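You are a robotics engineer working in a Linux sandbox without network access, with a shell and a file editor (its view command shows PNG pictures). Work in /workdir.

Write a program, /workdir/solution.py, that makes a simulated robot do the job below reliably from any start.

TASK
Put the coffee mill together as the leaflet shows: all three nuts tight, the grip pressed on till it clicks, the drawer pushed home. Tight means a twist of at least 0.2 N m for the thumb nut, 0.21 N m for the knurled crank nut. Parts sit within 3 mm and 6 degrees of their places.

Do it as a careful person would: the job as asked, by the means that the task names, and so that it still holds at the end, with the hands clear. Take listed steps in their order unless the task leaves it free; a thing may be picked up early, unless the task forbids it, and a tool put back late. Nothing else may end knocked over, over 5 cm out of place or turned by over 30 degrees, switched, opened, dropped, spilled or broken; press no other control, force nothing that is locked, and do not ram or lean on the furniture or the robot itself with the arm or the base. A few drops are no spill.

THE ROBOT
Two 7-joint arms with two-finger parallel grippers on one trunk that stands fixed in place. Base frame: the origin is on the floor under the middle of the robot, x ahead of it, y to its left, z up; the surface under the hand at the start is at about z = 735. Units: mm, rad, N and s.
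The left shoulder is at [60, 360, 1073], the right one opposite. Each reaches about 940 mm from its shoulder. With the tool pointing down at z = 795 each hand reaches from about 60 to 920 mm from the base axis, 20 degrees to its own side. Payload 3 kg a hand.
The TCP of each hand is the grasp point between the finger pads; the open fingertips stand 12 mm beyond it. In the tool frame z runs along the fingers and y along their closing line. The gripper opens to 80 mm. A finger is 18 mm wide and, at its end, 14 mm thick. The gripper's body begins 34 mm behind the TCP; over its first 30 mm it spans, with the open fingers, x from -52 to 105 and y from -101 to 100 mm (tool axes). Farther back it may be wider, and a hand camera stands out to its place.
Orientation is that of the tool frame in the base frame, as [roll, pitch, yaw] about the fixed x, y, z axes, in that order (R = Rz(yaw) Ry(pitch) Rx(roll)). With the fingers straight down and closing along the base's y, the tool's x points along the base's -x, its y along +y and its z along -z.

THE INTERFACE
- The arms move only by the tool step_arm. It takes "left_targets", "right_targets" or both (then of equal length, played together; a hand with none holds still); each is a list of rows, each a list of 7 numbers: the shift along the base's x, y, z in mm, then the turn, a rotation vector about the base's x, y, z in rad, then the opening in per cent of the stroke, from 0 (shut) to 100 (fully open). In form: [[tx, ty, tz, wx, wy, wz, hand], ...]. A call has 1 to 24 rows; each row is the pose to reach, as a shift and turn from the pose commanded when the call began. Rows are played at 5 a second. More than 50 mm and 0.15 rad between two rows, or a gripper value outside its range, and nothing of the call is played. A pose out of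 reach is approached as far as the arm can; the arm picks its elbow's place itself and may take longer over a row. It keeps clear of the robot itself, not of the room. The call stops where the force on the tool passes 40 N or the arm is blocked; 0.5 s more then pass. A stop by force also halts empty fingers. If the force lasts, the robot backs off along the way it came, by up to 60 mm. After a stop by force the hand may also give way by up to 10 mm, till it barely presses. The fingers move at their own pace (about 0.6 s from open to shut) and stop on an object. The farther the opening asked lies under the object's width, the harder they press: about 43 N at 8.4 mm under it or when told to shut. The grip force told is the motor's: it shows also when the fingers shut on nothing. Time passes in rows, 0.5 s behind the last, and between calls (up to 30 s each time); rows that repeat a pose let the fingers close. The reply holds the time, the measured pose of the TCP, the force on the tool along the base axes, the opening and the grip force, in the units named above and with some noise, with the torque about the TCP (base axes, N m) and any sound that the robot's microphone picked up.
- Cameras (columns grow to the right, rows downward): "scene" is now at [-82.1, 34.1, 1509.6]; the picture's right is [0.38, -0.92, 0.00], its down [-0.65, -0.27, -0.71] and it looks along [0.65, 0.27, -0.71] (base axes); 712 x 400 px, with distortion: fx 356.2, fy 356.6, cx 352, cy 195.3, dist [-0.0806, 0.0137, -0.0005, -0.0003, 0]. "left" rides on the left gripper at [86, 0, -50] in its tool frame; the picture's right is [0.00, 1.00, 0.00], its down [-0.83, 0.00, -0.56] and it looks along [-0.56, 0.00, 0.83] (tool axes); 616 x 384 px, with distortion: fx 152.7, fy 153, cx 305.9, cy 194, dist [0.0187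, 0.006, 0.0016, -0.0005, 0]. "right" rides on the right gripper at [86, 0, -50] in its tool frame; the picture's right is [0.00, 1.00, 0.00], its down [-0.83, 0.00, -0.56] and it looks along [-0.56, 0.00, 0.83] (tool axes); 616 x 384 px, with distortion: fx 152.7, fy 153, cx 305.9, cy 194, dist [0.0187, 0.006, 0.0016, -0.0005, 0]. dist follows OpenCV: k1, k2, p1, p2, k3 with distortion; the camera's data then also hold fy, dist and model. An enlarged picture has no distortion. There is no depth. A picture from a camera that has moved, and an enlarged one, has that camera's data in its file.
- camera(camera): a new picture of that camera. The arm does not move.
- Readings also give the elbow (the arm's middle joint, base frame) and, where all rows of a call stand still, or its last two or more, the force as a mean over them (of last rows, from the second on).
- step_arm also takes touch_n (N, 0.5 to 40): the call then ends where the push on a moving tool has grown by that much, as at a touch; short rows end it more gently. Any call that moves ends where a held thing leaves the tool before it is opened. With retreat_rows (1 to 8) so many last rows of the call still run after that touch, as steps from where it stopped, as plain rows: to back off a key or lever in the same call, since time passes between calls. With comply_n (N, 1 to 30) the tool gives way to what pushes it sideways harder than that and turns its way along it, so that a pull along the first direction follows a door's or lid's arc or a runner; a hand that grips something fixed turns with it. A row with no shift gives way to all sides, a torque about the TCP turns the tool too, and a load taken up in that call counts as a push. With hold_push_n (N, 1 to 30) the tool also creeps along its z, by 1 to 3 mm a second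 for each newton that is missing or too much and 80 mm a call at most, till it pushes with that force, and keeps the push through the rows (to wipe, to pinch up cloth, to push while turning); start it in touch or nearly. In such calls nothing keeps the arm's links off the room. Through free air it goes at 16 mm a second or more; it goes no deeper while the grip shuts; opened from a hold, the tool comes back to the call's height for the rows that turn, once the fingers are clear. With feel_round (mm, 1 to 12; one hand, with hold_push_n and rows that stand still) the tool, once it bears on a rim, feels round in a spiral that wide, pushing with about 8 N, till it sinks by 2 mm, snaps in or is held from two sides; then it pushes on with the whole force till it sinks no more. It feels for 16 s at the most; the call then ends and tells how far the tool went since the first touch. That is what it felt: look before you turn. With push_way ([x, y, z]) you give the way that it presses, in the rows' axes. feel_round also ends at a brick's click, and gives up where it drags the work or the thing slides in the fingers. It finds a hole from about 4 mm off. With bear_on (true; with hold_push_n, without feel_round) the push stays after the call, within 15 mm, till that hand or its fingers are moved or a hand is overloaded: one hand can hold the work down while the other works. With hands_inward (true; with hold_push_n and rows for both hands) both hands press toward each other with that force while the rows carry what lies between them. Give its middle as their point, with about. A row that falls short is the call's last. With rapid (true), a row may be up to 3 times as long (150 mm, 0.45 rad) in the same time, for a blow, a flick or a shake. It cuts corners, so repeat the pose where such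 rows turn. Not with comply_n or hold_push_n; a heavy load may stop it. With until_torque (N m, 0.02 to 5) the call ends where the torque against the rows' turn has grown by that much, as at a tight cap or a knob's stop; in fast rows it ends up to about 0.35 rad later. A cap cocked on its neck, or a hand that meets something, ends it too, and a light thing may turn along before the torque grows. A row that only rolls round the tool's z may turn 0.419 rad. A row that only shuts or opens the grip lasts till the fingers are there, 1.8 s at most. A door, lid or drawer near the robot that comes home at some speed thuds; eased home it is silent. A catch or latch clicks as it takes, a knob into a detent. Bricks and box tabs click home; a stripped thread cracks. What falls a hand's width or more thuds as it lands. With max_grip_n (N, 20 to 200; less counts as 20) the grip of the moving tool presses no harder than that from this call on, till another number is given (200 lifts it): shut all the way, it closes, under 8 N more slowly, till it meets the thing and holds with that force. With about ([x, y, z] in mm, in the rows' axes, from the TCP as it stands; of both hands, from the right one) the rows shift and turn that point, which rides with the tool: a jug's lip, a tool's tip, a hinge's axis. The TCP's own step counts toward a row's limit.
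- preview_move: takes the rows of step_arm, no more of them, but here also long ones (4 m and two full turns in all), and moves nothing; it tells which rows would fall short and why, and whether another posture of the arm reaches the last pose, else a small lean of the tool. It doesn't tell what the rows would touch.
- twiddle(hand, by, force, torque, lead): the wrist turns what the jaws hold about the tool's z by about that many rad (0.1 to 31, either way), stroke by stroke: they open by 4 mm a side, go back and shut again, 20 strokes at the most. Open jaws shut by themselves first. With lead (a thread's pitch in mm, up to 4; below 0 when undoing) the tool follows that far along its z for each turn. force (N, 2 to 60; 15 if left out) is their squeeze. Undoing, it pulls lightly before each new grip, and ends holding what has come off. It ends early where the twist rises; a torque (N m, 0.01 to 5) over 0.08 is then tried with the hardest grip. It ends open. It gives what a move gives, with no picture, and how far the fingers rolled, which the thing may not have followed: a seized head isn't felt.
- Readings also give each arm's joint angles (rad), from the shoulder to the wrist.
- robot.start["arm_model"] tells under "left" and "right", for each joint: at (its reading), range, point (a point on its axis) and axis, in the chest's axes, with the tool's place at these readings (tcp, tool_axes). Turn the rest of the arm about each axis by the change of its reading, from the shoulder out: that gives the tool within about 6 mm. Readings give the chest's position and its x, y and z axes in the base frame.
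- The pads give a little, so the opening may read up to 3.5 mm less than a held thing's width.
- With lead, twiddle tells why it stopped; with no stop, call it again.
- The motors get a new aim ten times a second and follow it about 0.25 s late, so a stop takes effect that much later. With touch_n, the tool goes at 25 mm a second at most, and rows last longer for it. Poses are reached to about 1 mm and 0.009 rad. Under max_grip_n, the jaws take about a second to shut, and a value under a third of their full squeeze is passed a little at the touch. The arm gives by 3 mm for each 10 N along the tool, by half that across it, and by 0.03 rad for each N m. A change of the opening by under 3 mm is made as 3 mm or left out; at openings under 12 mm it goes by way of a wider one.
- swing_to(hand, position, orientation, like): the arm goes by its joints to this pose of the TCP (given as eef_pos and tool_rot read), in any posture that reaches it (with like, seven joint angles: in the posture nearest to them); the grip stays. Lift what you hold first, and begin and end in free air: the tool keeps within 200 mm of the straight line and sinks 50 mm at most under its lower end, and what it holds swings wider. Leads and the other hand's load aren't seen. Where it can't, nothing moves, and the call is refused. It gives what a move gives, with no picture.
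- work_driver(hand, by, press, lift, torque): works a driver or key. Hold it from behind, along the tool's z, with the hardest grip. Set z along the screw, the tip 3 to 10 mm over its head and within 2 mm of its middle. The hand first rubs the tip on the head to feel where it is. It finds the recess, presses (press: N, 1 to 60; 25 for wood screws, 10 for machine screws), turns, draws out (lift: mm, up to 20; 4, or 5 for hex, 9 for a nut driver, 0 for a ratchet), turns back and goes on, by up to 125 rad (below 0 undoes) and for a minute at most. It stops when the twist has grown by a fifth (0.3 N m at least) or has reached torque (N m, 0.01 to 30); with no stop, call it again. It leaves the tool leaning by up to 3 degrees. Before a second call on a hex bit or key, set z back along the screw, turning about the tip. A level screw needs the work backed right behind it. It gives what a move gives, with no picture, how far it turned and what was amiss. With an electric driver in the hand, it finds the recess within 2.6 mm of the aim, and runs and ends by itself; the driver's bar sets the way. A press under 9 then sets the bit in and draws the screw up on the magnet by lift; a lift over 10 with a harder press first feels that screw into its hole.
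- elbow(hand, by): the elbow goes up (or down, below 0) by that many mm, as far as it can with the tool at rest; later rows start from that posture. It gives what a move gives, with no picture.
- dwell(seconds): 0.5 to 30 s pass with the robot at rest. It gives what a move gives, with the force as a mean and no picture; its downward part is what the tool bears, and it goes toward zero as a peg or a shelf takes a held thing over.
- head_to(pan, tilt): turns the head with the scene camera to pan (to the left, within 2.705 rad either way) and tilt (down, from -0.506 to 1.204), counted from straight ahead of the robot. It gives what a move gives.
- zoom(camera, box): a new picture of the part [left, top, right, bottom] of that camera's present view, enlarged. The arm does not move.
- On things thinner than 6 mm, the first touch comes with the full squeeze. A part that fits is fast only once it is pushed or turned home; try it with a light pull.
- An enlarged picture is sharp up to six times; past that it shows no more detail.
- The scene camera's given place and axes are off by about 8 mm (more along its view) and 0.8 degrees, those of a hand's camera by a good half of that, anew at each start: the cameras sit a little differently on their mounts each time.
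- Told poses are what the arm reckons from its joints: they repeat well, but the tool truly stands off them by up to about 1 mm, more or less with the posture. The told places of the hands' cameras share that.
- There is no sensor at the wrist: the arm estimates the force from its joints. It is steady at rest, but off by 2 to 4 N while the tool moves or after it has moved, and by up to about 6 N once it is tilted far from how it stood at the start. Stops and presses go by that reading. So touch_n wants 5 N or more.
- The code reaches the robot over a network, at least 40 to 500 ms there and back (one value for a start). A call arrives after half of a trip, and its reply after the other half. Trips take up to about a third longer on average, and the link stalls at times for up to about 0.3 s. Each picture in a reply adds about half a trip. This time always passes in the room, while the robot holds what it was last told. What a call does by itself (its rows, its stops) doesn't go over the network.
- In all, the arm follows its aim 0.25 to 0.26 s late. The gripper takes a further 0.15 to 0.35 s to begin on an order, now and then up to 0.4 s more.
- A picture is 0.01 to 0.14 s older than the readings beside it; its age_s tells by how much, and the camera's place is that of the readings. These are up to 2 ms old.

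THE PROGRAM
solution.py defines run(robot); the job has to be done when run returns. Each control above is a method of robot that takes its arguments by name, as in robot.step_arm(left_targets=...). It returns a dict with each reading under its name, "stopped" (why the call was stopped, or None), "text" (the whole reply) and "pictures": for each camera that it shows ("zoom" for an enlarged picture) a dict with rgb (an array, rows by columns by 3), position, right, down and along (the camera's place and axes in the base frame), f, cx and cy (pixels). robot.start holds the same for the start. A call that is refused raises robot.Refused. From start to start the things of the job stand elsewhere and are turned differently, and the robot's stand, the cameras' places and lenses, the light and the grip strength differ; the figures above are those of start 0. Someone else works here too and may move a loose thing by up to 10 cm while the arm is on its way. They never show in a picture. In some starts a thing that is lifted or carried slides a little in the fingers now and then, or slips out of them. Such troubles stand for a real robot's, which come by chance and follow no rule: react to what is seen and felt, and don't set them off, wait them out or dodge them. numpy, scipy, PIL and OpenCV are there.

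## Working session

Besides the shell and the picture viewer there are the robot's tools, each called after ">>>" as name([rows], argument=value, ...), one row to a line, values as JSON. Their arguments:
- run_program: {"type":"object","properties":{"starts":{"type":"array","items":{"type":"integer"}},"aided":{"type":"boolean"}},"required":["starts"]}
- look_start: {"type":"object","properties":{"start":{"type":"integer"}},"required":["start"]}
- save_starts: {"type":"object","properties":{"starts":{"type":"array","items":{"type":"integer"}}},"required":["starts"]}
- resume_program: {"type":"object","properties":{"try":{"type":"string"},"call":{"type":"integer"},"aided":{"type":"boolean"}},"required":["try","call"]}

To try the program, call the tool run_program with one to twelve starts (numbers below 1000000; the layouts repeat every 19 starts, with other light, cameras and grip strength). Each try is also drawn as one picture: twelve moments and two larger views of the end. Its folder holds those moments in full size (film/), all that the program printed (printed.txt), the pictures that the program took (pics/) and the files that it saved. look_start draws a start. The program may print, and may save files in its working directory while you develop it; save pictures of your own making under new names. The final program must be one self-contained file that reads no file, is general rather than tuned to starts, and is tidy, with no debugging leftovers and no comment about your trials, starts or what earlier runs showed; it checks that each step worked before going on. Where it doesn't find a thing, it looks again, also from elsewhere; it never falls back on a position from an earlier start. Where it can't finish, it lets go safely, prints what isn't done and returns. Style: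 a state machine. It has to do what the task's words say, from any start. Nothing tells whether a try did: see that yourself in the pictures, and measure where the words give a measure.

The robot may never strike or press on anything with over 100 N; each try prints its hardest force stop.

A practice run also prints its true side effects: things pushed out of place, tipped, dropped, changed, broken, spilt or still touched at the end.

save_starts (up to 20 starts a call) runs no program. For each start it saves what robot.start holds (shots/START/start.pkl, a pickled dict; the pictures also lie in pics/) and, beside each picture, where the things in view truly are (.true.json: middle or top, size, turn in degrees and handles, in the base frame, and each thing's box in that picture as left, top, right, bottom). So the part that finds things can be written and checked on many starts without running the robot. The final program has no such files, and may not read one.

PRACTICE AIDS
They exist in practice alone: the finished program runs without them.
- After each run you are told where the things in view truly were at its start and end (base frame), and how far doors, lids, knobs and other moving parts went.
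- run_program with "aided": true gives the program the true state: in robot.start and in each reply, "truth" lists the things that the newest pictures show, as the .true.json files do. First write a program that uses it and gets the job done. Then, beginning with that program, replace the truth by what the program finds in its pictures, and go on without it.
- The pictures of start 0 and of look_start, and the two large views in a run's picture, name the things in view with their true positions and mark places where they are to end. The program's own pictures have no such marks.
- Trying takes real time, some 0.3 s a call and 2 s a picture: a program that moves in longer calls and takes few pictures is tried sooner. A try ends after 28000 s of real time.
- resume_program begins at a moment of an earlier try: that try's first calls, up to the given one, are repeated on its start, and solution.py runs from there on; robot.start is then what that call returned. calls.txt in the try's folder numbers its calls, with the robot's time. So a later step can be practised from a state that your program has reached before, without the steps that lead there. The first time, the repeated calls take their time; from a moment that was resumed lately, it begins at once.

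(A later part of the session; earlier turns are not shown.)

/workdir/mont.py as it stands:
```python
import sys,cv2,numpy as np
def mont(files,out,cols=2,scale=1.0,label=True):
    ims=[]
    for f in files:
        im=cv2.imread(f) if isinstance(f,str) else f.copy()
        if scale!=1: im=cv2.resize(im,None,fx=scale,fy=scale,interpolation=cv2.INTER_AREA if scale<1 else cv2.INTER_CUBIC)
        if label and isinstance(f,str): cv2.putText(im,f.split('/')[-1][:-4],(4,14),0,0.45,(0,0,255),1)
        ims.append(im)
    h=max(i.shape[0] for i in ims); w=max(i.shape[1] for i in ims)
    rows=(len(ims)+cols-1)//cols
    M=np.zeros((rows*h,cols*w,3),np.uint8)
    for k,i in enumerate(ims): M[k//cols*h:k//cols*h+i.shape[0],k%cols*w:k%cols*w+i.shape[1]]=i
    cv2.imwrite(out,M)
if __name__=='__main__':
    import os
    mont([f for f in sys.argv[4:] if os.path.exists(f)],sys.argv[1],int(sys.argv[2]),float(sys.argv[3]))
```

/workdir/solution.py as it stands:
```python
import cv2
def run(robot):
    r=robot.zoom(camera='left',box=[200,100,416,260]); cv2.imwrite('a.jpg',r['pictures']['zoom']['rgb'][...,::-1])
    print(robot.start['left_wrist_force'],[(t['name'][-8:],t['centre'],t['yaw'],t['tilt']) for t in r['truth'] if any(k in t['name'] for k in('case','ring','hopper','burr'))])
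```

```bash
cd /workdir
grep -B8 "crank is not in its seat" runs/035_start24/log.txt | cut -c1-150; grep -B7 "drawer is not in its seat" runs/035_start25/log.txt | cut -c1-150; grep "inspect crank" runs/035_start2*/log.txt | cut -c1-120; python3 mont.py /tmp/m.png 2 1.0 runs/035_start24/o428_crank.jpg runs/035_start25/o560_drawer.jpg runs/035_start25/o559_x.jpg runs/035_start21/o579_crank.jpg
```

```text
   [424] fit crank [683.11 386.89 891.53] yaw -82.27 tilt [-0.31  0.05] share 0.85 | moved [-0.01 -0.02 -0.02] yaw -0.03 tilt [-0.01  0.  ]
   [424] fit crank [683.02 387.05 891.79] yaw -82.29 tilt [-0.76  0.37] share 0.85 | moved [-0.18 -0.09  0.24] yaw -0.05 tilt [-0.46  0.32]
   [424] seen [-0.97 -0.14  0.56] yaw 0.12 tilt [-0.15  0.13]
>>> on_check crank t 1010.7 w 30.7 call 426
   [427] fit x [683.31 386.36 734.44] yaw -93.72 tilt [-0.05  0.01] share 0.86 | moved [-0.16 -0.06 -0.05] yaw 0.03 tilt [0.01 0.01]
   [428] fit crank [684.41 386.28 892.3 ] yaw -82.98 tilt [-2.36  0.93] share 0.35 | moved [-0.07  1.11  0.36] yaw -0.76 tilt [-2.2  -0.14]
   [428] fit crank [684.17 386.08 890.96] yaw -82.78 tilt [-1.78  4.46] share 0.37 | moved [0.1  0.84 0.03] yaw -0.60 tilt [-1.59 -0.05]
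   [428] inspect crank 0.37 [0.1  0.84 0.02] yaw -0.45 tilt [-1.64  4.54]
check: the crank is not in its seat
   [555] pushed 7 [-0.55 -0.23  0.41] yaw 0.00 tilt [-0.09  0.03]
   [559] fit x [615.99 421.22 734.21] yaw -177.07 tilt [-0.19 -0.12] share 0.56 | moved [-0.92 -0.29 -0.12] yaw -0.43 tilt [0.01 0.01]
   [559] fit x [616.09 421.17 734.09] yaw -177.06 tilt [-0.18 -0.11] share 0.56 | moved [-0.1   0.05 -0.11] yaw 0.00 tilt [0.01 0.01]
   [559] fit x [616.04 421.2  734.19] yaw -177.08 tilt [-0.19 -0.11] share 0.55 | moved [ 0.53 -0.36 -0.14] yaw -0.44 tilt [0.01 0.01]
   [559] fit x [616.01 421.19 734.2 ] yaw -177.12 tilt [-0.19 -0.11] share 0.54 | moved [ 0.56 -0.33 -0.14] yaw 1.81 tilt [0.01 0.01]
   [560] fit drawer [613.32 482.14 747.05] yaw -178.16 tilt [-0.1 -0.2] share 0.41 | moved [-0.33 -0.37  0.06] yaw -0.34 tilt [ 0.08 -0.1 ]
   [560] inspect drawer 0.41 [-0.34 -7.36  0.06] yaw -1.10 tilt [ 0.08 -0.1 ]
fasten: the drawer is not in its seat
runs/035_start20/log.txt:   [254] inspect crank 0.72 [-0.65 -0.06  0.4 ] yaw 0.34 tilt [0.14 3.69]
runs/035_start21/log.txt:   [281] inspect crank 0.83 [-0.24  0.09  0.08] yaw 0.85 tilt [-0.6   3.85]
runs/035_start23/log.txt:   [236] inspect crank 0.77 [-0.73  0.2   0.11] yaw -0.01 tilt [0.19 4.05]
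runs/035_start24/log.txt:   [428] inspect crank 0.37 [0.1  0.84 0.02] yaw -0.45 tilt [-1.64  4.54]
runs/035_start24/log.txt:   [435] inspect crank 0.65 [-0.12  0.73  3.38] yaw 1.37 tilt [-1.12  3.42]
runs/035_start24/log.txt:   [437] inspect crank 0.67 [-0.11  0.67  3.46] yaw 1.38 tilt [-1.11  3.43]
runs/035_start25/log.txt:   [250] inspect crank 0.69 [-0.83 -0.47  0.04] yaw -0.09 tilt [-0.1  3.9]
```

View /tmp/m.png

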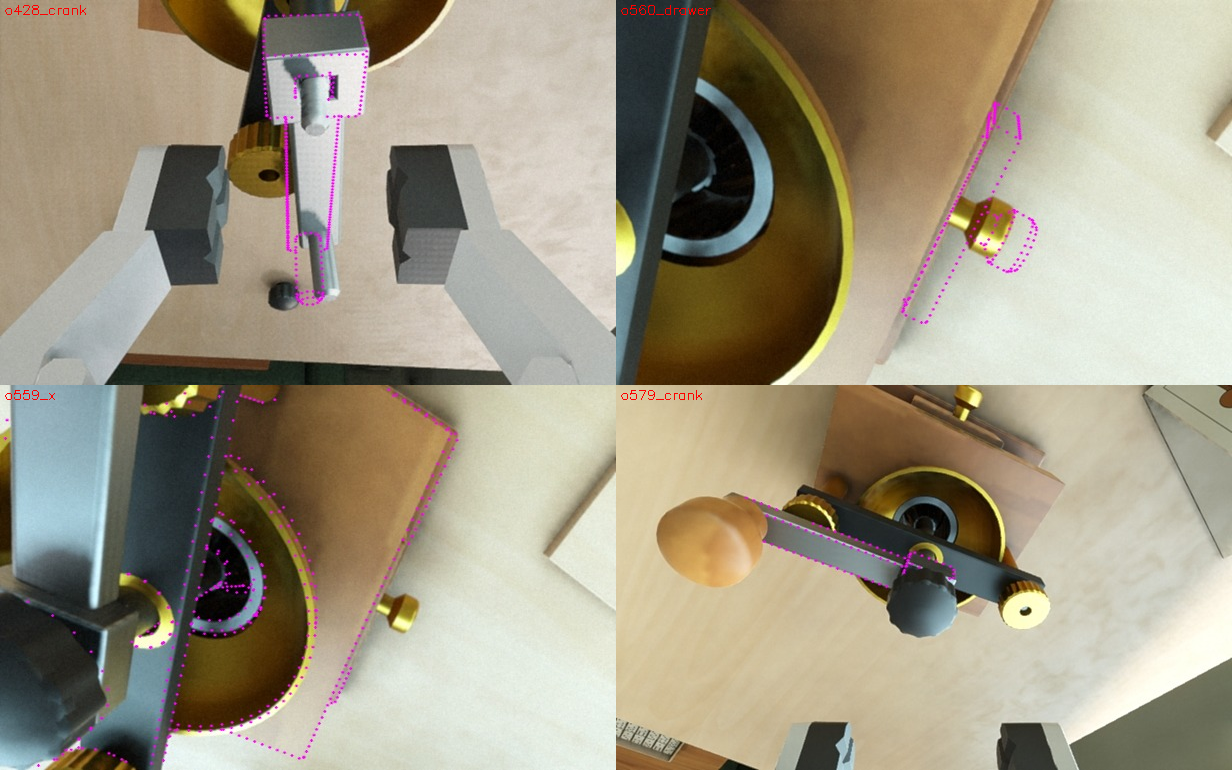

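```bash
cd /workdir && wc -l src/*.py && cat mk.sh mkfinal.py log.sh
```

```text
  215 src/a_geom.py
   80 src/b_parts.py
  175 src/c_see.py
  235 src/c_zfind.py
  159 src/d_arm.py
   55 src/e_plan.py
   96 src/f_parts.py
  681 src/g_job.py
  172 src/h_states.py
 1868 total
#!/bin/bash
cd /workdir; cat src/*.py dev/common.py "$@" > solution.py; python3 -m py_compile solution.py
import glob,re
s=''.join(open(f).read() for f in sorted(glob.glob('/workdir/src/*.py')))
s=''.join(l for l in s.splitlines(True) if not l.strip().startswith('note('))
open('/workdir/solution.py','w').write(s); compile(s,'s','exec'); print(len(s.splitlines()),'lines')
#!/bin/bash
# condensed log of a run folder
for d in "$@"; do echo "== $d"; grep -v "] fit \|TOUCH\|] down\|] stroke\|recognise\|] find\|] seen\|] inspect\|   TRUE\|FOUND.*False\|>>> on_\(fetch\|fit\|check\|fasten\|slide\|align\|survey\|relay\)\|>>> PLAN.*True\|fingers rolled\|the torque grew\|] slid" $d/log.txt | cut -c1-${W:-150} | head -${N:-40}; done
```

```bash
cd /workdir && cat src/a_geom.py src/b_parts.py src/c_see.py
```

```text
from contextlib import suppress
from enum import Enum, auto
from functools import cached_property
from itertools import product
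from typing import NamedTuple

import numpy as np
import cv2
from numpy.linalg import inv
from scipy.spatial import cKDTree
from scipy.spatial.transform import Rotation

PI = np.pi


class Trouble(Exception):
    """A step did not go as meant."""


# ---------------------------------------------------------------- poses

def rot(vector):
    return Rotation.from_rotvec(vector).as_matrix()


def rotvec(matrix):
    return Rotation.from_matrix(matrix).as_rotvec()


def pose(place=(0, 0, 0), turn=None):
    T = np.eye(4)
    T[:3, 3] = place
    if turn is not None:
        T[:3, :3] = turn
    return T


def flat(x=0.0, y=0.0, z=0.0, yaw=0.0):
    return pose((x, y, z), rot((0, 0, yaw)))


def nudge(change):
    return pose(change[:3], rot(change[3:]))


def apply(T, points):
    return np.asarray(points) @ T[:3, :3].T + T[:3, 3]


def raised(T, height):
    return flat(z=height) @ T


def yaw_of(T):
    return np.arctan2(T[1, 0] - T[0, 1], T[0, 0] + T[1, 1])


def tilt_of(T):
    return np.arccos(np.clip(T[2, 2], -1, 1))


def wrap(angle, period=2 * PI):
    return (angle + period / 2) % period - period / 2


def unit(v):
    return v / (np.linalg.norm(v, axis=-1, keepdims=True) + 1e-12)


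DOWN = pose(turn=np.diag([-1.0, 1.0, -1.0]))


# ---------------------------------------------------------------- solids

def segment(a, b, gap):
    """Points along a straight edge, each with the edge's direction."""
    a, b = np.asarray(a, float), np.asarray(b, float)
    n = max(1, round(np.linalg.norm(b - a) / gap))
    along = (np.arange(n)[:, None] + 0.5) / n
    return np.hstack([a + along * (b - a), np.tile(unit(b - a), (n, 1))])


def carry(T, edges):
    return np.hstack([apply(T, edges[:, :3]), edges[:, 3:6] @ T[:3, :3].T])


class Box:
    """A box; a single number for an axis stands for plus and minus that."""

    def __init__(self, x, y, z):
        self.ends = np.array([(-a, a) if np.isscalar(a) else a for a in (x, y, z)], float).T

    def distance(self, P):
        d = np.maximum(self.ends[0] - P, P - self.ends[1])
        return np.maximum(np.maximum(d[..., 0], d[..., 1]), d[..., 2])

    def edges(self, eye, gap):
        found = []
        for k in range(3):
            for i, j in ((0, 0), (0, 1), (1, 0), (1, 1)):
                ends = self.ends.copy()
                ends[:, k - 1], ends[:, k - 2] = ends[i, k - 1], ends[j, k - 2]
                found.append(segment(*ends, gap))
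        return np.vstack(found)


class Turned:
    """A solid of revolution from (radius, height) corners; `smooth` lists the rounded ones."""

    def __init__(self, corners, smooth=()):
        self.r, self.z = np.array(corners, float).T
        self.smooth, wide = smooth, self.r.max()
        self.ends = np.array([(-wide, -wide, self.z[0]), (wide, wide, self.z[-1])])

    def distance(self, P):
        z = P[..., 2]
        radius = np.interp(z, self.z + 1e-6 * np.arange(len(self.z)), self.r)
        return np.maximum(np.hypot(P[..., 0], P[..., 1]) - radius,
                          np.maximum(self.z[0] - z, z - self.z[-1]))

    def edges(self, eye, gap):
        far, side = max(np.hypot(eye[0], eye[1]), 1e-6), np.arctan2(eye[1], eye[0])
        r, z = np.r_[0, self.r, 0], np.r_[self.z[0], self.z, self.z[-1]]
        outward, upward = np.diff(z), -np.diff(r)
        found = []
        for i in range(1, len(r) - 1):
            n = max(10, int(2 * PI * r[i] / gap))
            a = (np.arange(n) + 0.5) * 2 * PI / n
            if i - 1 in self.smooth:
                facing = [outward[k] * (far * np.cos(a - side) - r[i]) + upward[k] * (eye[2] - z[i]) > 0
                          for k in (i - 1, i)]
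                a = a[facing[0] != facing[1]]
            c, s = np.cos(a), np.sin(a)
            found.append(np.c_[r[i] * c, r[i] * s, z[i] + 0 * c, -s, c, 0 * c])
            graze = (r[i] - upward[i] * (eye[2] - z[i]) / outward[i]) / far if outward[i] > 0 else 1
            if abs(graze) < 1:
                for b in (side - np.arccos(graze), side + np.arccos(graze)):
                    found.append(segment(*[(r[j] * np.cos(b), r[j] * np.sin(b), z[j]) for j in (i, i + 1)], gap))
        return np.vstack(found)


class Placed:
    """A solid at a pose."""

    def __init__(self, solid, at):
        self.solid, self.at, self.back = solid, at, inv(at)
        points = apply(at, corners_of(solid))
        self.ends = np.array([points.min(0), points.max(0)])

    def distance(self, P):
        return self.solid.distance(apply(self.back, P))

    def edges(self, eye, gap):
        return carry(self.at, self.solid.edges(apply(self.back, eye), gap))


def corners_of(solid):
    return np.array(list(product(*solid.ends.T)))


def rod(radius, bottom, top):
    return Turned([(radius, bottom), (radius, top)])


class Solid:
    """A union of pieces with holes cut into it."""

    def __init__(self, *pieces, holes=()):
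        self.pieces, self.holes = pieces, holes
        corners = np.vstack([piece.ends for piece in pieces])
        self.ends = np.array([corners.min(0), corners.max(0)])
        self.mesh = max(4, np.ptp(self.ends, axis=0).max() / 40)

    def distance(self, P):
        d = np.min([piece.distance(P) for piece in self.pieces], 0)
        for hole in self.holes:
            d = np.maximum(d, -hole.distance(P))
        return d

    def edges(self, eye, gap):
        """The creases and outlines that lie on the solid's surface."""
        found = []
        ring = np.arange(8)[:, None] * PI / 4 + 0.1
        for piece in (*self.pieces, *self.holes):
            E = piece.edges(eye, gap)
            u = unit(np.cross(E[:, 3:], (0.3, 0.5, 0.8)))[:, None]
            v = np.cross(E[:, None, 3:], u)
            inside = (self.distance(E[:, None, :3] + 0.2 * (u * np.cos(ring) + v * np.sin(ring))) < 0).sum(1)
            flush = (inside == 4) & (isinstance(piece, Box) or piece in self.holes)
            found.append(E[(inside > 0) & (inside < 8) & ~flush])
        return np.vstack(found)

    def hides(self, P, eye):
        """Which points lie behind the solid, seen from the eye."""
        steps = np.r_[np.arange(0.5, 6, 0.5), np.arange(6, 40, 1.2), np.arange(40, 190, 2.5)]
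        rays = P[:, None] + unit(eye - P)[:, None] * steps[:, None]
        blocked = ((rays > self.ends[0]) & (rays < self.ends[1])).all(2)
        blocked &= steps < np.linalg.norm(eye - P, axis=1)[:, None]
        blocked[blocked] = self.distance(rays[blocked]) < -0.1
        return blocked.any(1)

    def outline(self, eye, gap):
        E = self.edges(eye, gap)
        return E[~self.hides(E[:, :3], eye)]

    @cached_property
    def skin(self):
        """Points all over the surface."""
        gap = self.mesh
        P = np.stack(np.meshgrid(*[np.arange(low - 1, high + gap, gap) for low, high in self.ends.T]), -1).reshape(-1, 3)
        P = P[abs(self.distance(P)) < 0.6 * gap]
        for _ in range(3):
            slope = np.stack([self.distance(P + step) - self.distance(P - step) for step in 0.01 * np.eye(3)], -1)
            P = P - self.distance(P)[:, None] * unit(slope)
        return P[abs(self.distance(P)) < 0.5]


# ---------------------------------------------------------------- the mill's parts (mm, origin in the foot)

TABLE = 734.5
FLOOR, WALL, DECK, SHOULDER, POST_X, CRANK_ARM, BLOCK = 12.7, 53.7, 80.5, 126.7, 60.0, 81.7, 14.0


class Card(Solid):
    """The leaflet: a tent card that is known by its rim and the lines of its printed grid."""

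    SLOPE = np.array([0, 0.438, 0.899])

    def __init__(self):
        super().__init__(*[Box(212, (14 * k, 195 - 4.5 * k), (29 * k, 29 * k + 29)) for k in range(10)])

    def outline(self, eye, gap):
        lines = [((-201, v), (201, v)) for v in (10, 98, 184, 271)] + [((-210, 0), (210, 0))]
        lines += [((u, 10), (u, 271)) for u in (-210, -201, -100.5, 0, 100.5, 201, 210)]
        return np.vstack([segment(*[(u, 0, 0) + v * self.SLOPE for u, v in line], 2 * gap) for line in lines])


SHAPES = dict(
    case=Solid(
        Solid(Box(78.8, 64.8, (0, FLOOR)), Box(65.9, WALL, (FLOOR, 52.4)), Box(73.9, 57.8, (52.4, DECK)),
              *[Placed(Turned([(6.4, DECK), (6.4, SHOULDER), (3, SHOULDER), (3, 146.3), (2, 147.3)]), flat(x))
                for x in (-POST_X, POST_X)],
              holes=[Box(29.6, (-WALL, 41), (FLOOR, 52.4)), Box(28.5, 4.6, (66, DECK)),
                     Turned([(16.5, 52.4), (16.5, 66), (21.6, 66), (21.6, DECK)])]),
        Solid(Box(20, 8.4, (54, 62.3)), holes=[rod(4.6, 54, 62.3)])),
    ring=Solid(rod(21, 0, 27), Box(27.6, 3.6, (0, 13)), holes=[Turned([(14.5, 0), (17.2, 27)])]),
    spindle=Solid(Turned([(4, -8), (4, 0), (13.3, 0), (7.1, 27), (6, 27), (6, 93.6)]),
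                  Box(3.4, 3.4, (93.6, 105)), Turned([(3, 105), (3, 117.2), (2, 118.2)])),
    leaflet=Card(),
    block=Solid(Box(35, 35, (0, BLOCK))),
    hopper=Solid(Turned([(29.4, 0), (29.4, 2), (24.8, 2), (24.8, 14.7), (37.2, 24), (42.85, 33), (44.85, 45)], smooth=(4, 5)),
                 holes=[Turned([(21.8, 0), (21.8, 15.4), (33.7, 24), (40.1, 33), (42.9, 45)], smooth=(2, 3))]),
    bridge=Solid(Box(71, 10.8, (0, 10)), rod(9.8, 10, 10.4),
                 holes=[rod(6.5, 0, 10.4), *[Placed(rod(4.1, 0, 10), flat(x)) for x in (-POST_X, POST_X)]]),
    thumb=Solid(Turned([(7.5, 0), (7.5, 5.1), (13.3, 5.1), (13.3, 14), (12.3, 15)]), holes=[rod(3.3, 0, 15)]),
    crank=Solid(Box(10.9, 10.9, (0, 11.9)), Box((10.9, 90.2), 6.55, (0, 8.8)),
                Placed(Turned([(4, 8.8), (4, 25.8), (2.8, 27)]), flat(CRANK_ARM)), holes=[Box(4.2, 4.2, (0, 11.9))]),
    knurled=Solid(Turned([(8.7, 0), (8.7, 5.2), (14.6, 5.2), (14.6, 15.6), (13.6, 16.7), (7, 19.8), (1, 20)], smooth=(3, 4, 5, 6))),
    grip=Solid(Turned([(10.5, 0), (10.5, 7.9), (15.3, 17), (15.55, 24.6), (14.5, 29.6), (10.6, 32.5), (4, 34.2)],
                      smooth=(1, 2, 3, 4, 5, 6))),
    drawer=Solid(Box(28.3, (0, 91.4), (0, 37.5)), Box(32.7, (-8.4, 0), (0.5, 38.6)),
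                 Placed(Turned([(5, 8.4), (5, 15.6), (9.5, 19.5), (9.5, 26.4), (8, 28.6)]),
                        pose((0, 0, 20.6), rot((PI / 2, 0, 0)))),
                 holes=[Box(25.4, (3.1, 88), (2.6, 37.5))]))


def hand_shape(opening):
    """The gripper in its tool frame."""
    half = opening / 2
    fingers = [Box(width, sorted((side * (half + near), side * (half + far))), z)
               for side in (-1, 1)
               for width, near, far, z in ((9, 0, 14.5, (-5.5, 12)), (10, 7, 20, (-14, -5.5)),
                                           (10.5, 12, 26.5, (-24, -14)), (10.5, 8, 26.5, (-34, -24)))]
    return Solid(*fingers, Box(21, 102, (-60, -34)), Box(31, 104, (-105, -60)), Box((-52, -21), 16, (-80, -37)),
                 Box((68, 106), 15, (-78, -37)), Box((21, 70), 9, (-105, -62)), Box(46, 104, (-160, -98)))


SHAPES["helper"] = hand_shape(0)
SHAPES["stand"] = Solid(SHAPES["block"], Placed(SHAPES["spindle"], flat(z=BLOCK)))


def pad_edges(opening):
    """The crisp edges of both finger pads that the hand's camera sees."""
    x, top, mid, groove, deep = 8.8, -5.4, 3.38, 2.19, 1.57
    rim = [(x, 7, top), (x, 0, top), (groove, 0, top), (0, deep, top), (-groove, 0, top), (-x, 0, top), (-x, 7, top)]
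    lines = list(zip(rim, rim[1:])) + [
        ((x, deep, mid), (x, 0, mid + groove)), ((x, deep, mid), (x, 0, mid - groove)),
        ((6.89, 0.5, 11.3), (6.89, 8, 11.3)), ((-x, 0, top), (-x, 0, mid - groove)),
        ((x, 9.51, top + 1), (x, 9.51, 9)), ((x, 14.23, top + 1), (x, 14.23, 9))]
    found = []
    for side in (-1, 1):
        for line in lines:
            a, b = (np.array(line) + (0, opening / 2, 0)) * (1, side, 1)
            found.append(segment(a + 0.3 * unit(b - a), b - 0.3 * unit(b - a), 0.5))
    return np.vstack(found)


# ---------------------------------------------------------------- seeing

class View:
    """A picture with its camera's pose; `blinds` are (solid, pose) pairs that may hide things."""

    def __init__(self, picture, camera=None, blinds=()):
        self.f = np.array([picture["f"], picture.get("fy", picture["f"])])
        self.centre = np.array([picture["cx"], picture["cy"]])
        self.dist = np.array(picture.get("dist", np.zeros(5)), float)
        self.rgb = picture["rgb"]
        self.size = np.array(self.rgb.shape[1::-1])
        self.T = camera_pose(picture) if camera is None else camera
        self.blinds = list(blinds)
        self.image = cv2.GaussianBlur(self.rgb.astype(np.float32), (0, 0), 0.7)
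        self.fields, self.mask, self.masked = {}, np.ones(self.rgb.shape[:2], np.uint8), 0

    @property
    def matrix(self):
        return np.array([(self.f[0], 0, self.centre[0]), (0, self.f[1], self.centre[1]), (0, 0, 1)]) @ inv(self.T)[:3]

    def project(self, P):
        q = apply(self.matrix, P)
        return q[..., :2] / np.maximum(q[..., 2:], 1e-3)

    def scale(self, point):
        """Pixels for each mm at a point."""
        return self.f[0] / max(apply(inv(self.T), point)[2], 1.0)

    def inside(self, pixels, margin=3):
        return ((pixels > margin) & (pixels < self.size - 1 - margin)).all(-1)

    def across(self, edges):
        """Pixels of edge points and the unit normals there."""
        pixels = self.project(edges[:, :3])
        along = unit(self.project(edges[:, :3] + 0.1 * edges[:, 3:]) - pixels)
        return pixels, np.c_[along[:, 1], -along[:, 0]]

    def outline(self, shape, T, gap):
        eye = self.T[:3, 3]
        E = shape.outline(apply(inv(T), eye), gap)
        P = apply(T, E[:, :3])
        keep = self.inside(self.project(P))
        for solid, place in self.blinds:
            keep[keep] = ~solid.hides(apply(inv(place), P[keep]), apply(inv(place), eye))
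        return E[keep]

    def unhidden(self):
        """Ones for the pixels that no blind covers."""
        for solid, place in self.blinds[self.masked:]:
            pixels = self.project(apply(place, solid.skin))
            dots = np.ones_like(self.mask)
            dots[tuple(pixels[self.inside(pixels, 0)].astype(int).T[::-1])] = 0
            size = min(int(solid.mesh * self.scale(apply(place, solid.ends.mean(0)))) + 2, 40)
            self.mask &= cv2.erode(dots, np.ones((size, size)))
        self.masked = len(self.blinds)
        return self.mask

    def seek(self, pixels, normals, reach):
        """How far along its normal the best image edge lies from each pixel, and its contrast."""
        d = np.arange(-reach - 1, reach + 1.01, 0.5)
        along = np.c_[-normals[:, 1], normals[:, 0]]
        line = (pixels[:, None] + normals[:, None] * d[:, None])
        strip = np.mean([sample(self.image, line + k * along[:, None], cv2.INTER_CUBIC) for k in (-2, 0, 2)], 0)
        slope = np.linalg.norm(strip[:, 2:] - strip[:, :-2], axis=2)
        a, b, c = slope[:, :-2], slope[:, 1:-1], slope[:, 2:]
        peak = (b > a) & (b >= c) & (b > 3)
        offset = d[2:-2] + 0.25 * (a - c) / np.minimum(a - 2 * b + c, -1e-6) * peak
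        best = (peak * b / (b + 15) * np.exp(-0.5 * (offset / (0.6 * reach)) ** 2)).argmax(1)
        each = np.arange(len(best))
        return offset[each, best], (b * peak)[each, best]

    def field(self, blur):
        blur = 2.0 ** (round(2 * np.log2(max(blur, 0.7))) / 2)
        if blur not in self.fields:
            self.fields[blur] = edge_field(self.rgb, blur)
        return self.fields[blur]


def edge_field(image, blur):
    """Edge strength (0 to 1) times the cosine and sine of twice the edge normal's angle."""
    soft = cv2.GaussianBlur(image.astype(np.float32), (0, 0), max(0.7, blur / 2))
    gx, gy = (cv2.Sobel(soft, cv2.CV_32F, *d, scale=max(1, blur / 1.4) / 8) for d in ((1, 0), (0, 1)))
    xx, yy, xy = (gx * gx).sum(2), (gy * gy).sum(2), (gx * gy).sum(2)
    return cv2.GaussianBlur(np.dstack([xx - yy, 2 * xy]) / (xx + yy + 40)[..., None], (0, 0), blur / 2)


def doubled(normals):
    return np.c_[normals[:, 0] ** 2 - normals[:, 1] ** 2, 2 * normals[:, 0] * normals[:, 1]].astype(np.float32)


def camera_pose(picture):
    u, _, v = np.linalg.svd(np.array([picture["right"], picture["down"], picture["along"]]).T)
    return pose(picture["position"], u @ v)


def sample(image, pixels, how=cv2.INTER_LINEAR):
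    pixels = pixels.astype(np.float32)
    return cv2.remap(image, pixels[..., 0], pixels[..., 1], how, borderMode=cv2.BORDER_CONSTANT)


def agreement(view, edges, shifts, blur):
    """For each shift of the edges, the sum of their agreement with the picture's edges."""
    seen = sample(view.field(blur), view.project(edges[None, :, :3] + shifts[:, None]))
    return np.einsum("spk,pk->s", seen, doubled(view.across(edges)[1]))


def snap(outline, T, views, spread, reaches, pivot=None):
    """Moves pose T till the edges from outline(view, T) lie on the pictures' edges.

    `spread` is how far each of the six degrees of freedom may be off, about the frame `pivot`.
    Returns the pose and the share of the edge points that met an edge.
    """
    pivot = T if pivot is None else pivot
    start, back, x = T, inv(pivot), np.zeros(6)
    tiny = np.diag([1e-2] * 3 + [1e-4] * 3)
    prior = np.diag(np.asarray(spread, float) ** -2)

    def placed(change):
        return pivot @ nudge(change) @ back @ start

    for k, reach in enumerate(reaches):
        if k in (0, 2):
            outlines = [outline(view, placed(x)) for view in views]
        rows, gaps, weights = [], [], []
        for view, E in zip(views, outlines):
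            if len(E):
                pixels, normals = view.across(carry(placed(x), E))
                offset, contrast = view.seek(pixels, normals, reach)
                rows.append(np.array([((view.project(apply(placed(x + d), E[:, :3])) - pixels) * normals).sum(1) / d.sum()
                                      for d in tiny]).T)
                gaps.append(offset)
                weights.append(contrast / (contrast + 8))
        if not rows:
            return start, 0.0
        J, gap, weight = np.vstack(rows), np.concatenate(gaps), np.concatenate(weights)
        change = np.zeros(6)
        for soft in np.geomspace(reach, max(0.7, reach / 4), 8):
            w = weight / (1 + ((gap - J @ change) / soft) ** 2) ** 2 / 4
            change = np.linalg.solve(J.T @ (J * w[:, None]) + prior, J.T @ (w * gap) - prior @ x)
        x = x + change
    met = (abs(gap - J @ change) < 1.2) & (weight > 0.35)
    return placed(x), float(met.mean())


def refine(shape, T, views, spread, pivot=None, reaches=(8, 5, 4, 3, 2.5)):
    def outline(view, place):
        return view.outline(shape, place, max(0.5, 4.5 / view.scale(place[:3, 3])))
    return snap(outline, T, views, spread, reaches, pivot)


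def search(shape, T, views, axes, span, grain, turns=(np.eye(4),)):
    """For each pose turn @ T its best shift by up to `span` along two axes; the best come first."""
    steps = np.arange(-span, span + grain / 2, grain)
    shifts = np.stack(np.meshgrid(steps, steps), -1).reshape(-1, 2) @ np.asarray(axes, float)
    found = []
    for turn in turns:
        place, total, count = turn @ T, np.zeros(len(shifts)), 0
        for view in views:
            E = carry(place, view.outline(shape, place, 2.5 * grain))
            if len(E):
                total += agreement(view, E, shifts, grain * view.scale(place[:3, 3]))
                count += len(E)
        found.append((total.max() / (count + 5), pose(shifts[total.argmax()]) @ place))
    return [place for _, place in sorted(found, key=lambda pair: -pair[0])]


def best_fit(shape, starts, views, spread, pivot=None):
    return max((refine(shape, T, views, spread, pivot) for T in starts), key=lambda fit: fit[1])


def about(T, vector):
    """A turn by a rotation vector given in frame T, about its origin."""
    return T @ pose(turn=rot(vector)) @ inv(T)
```

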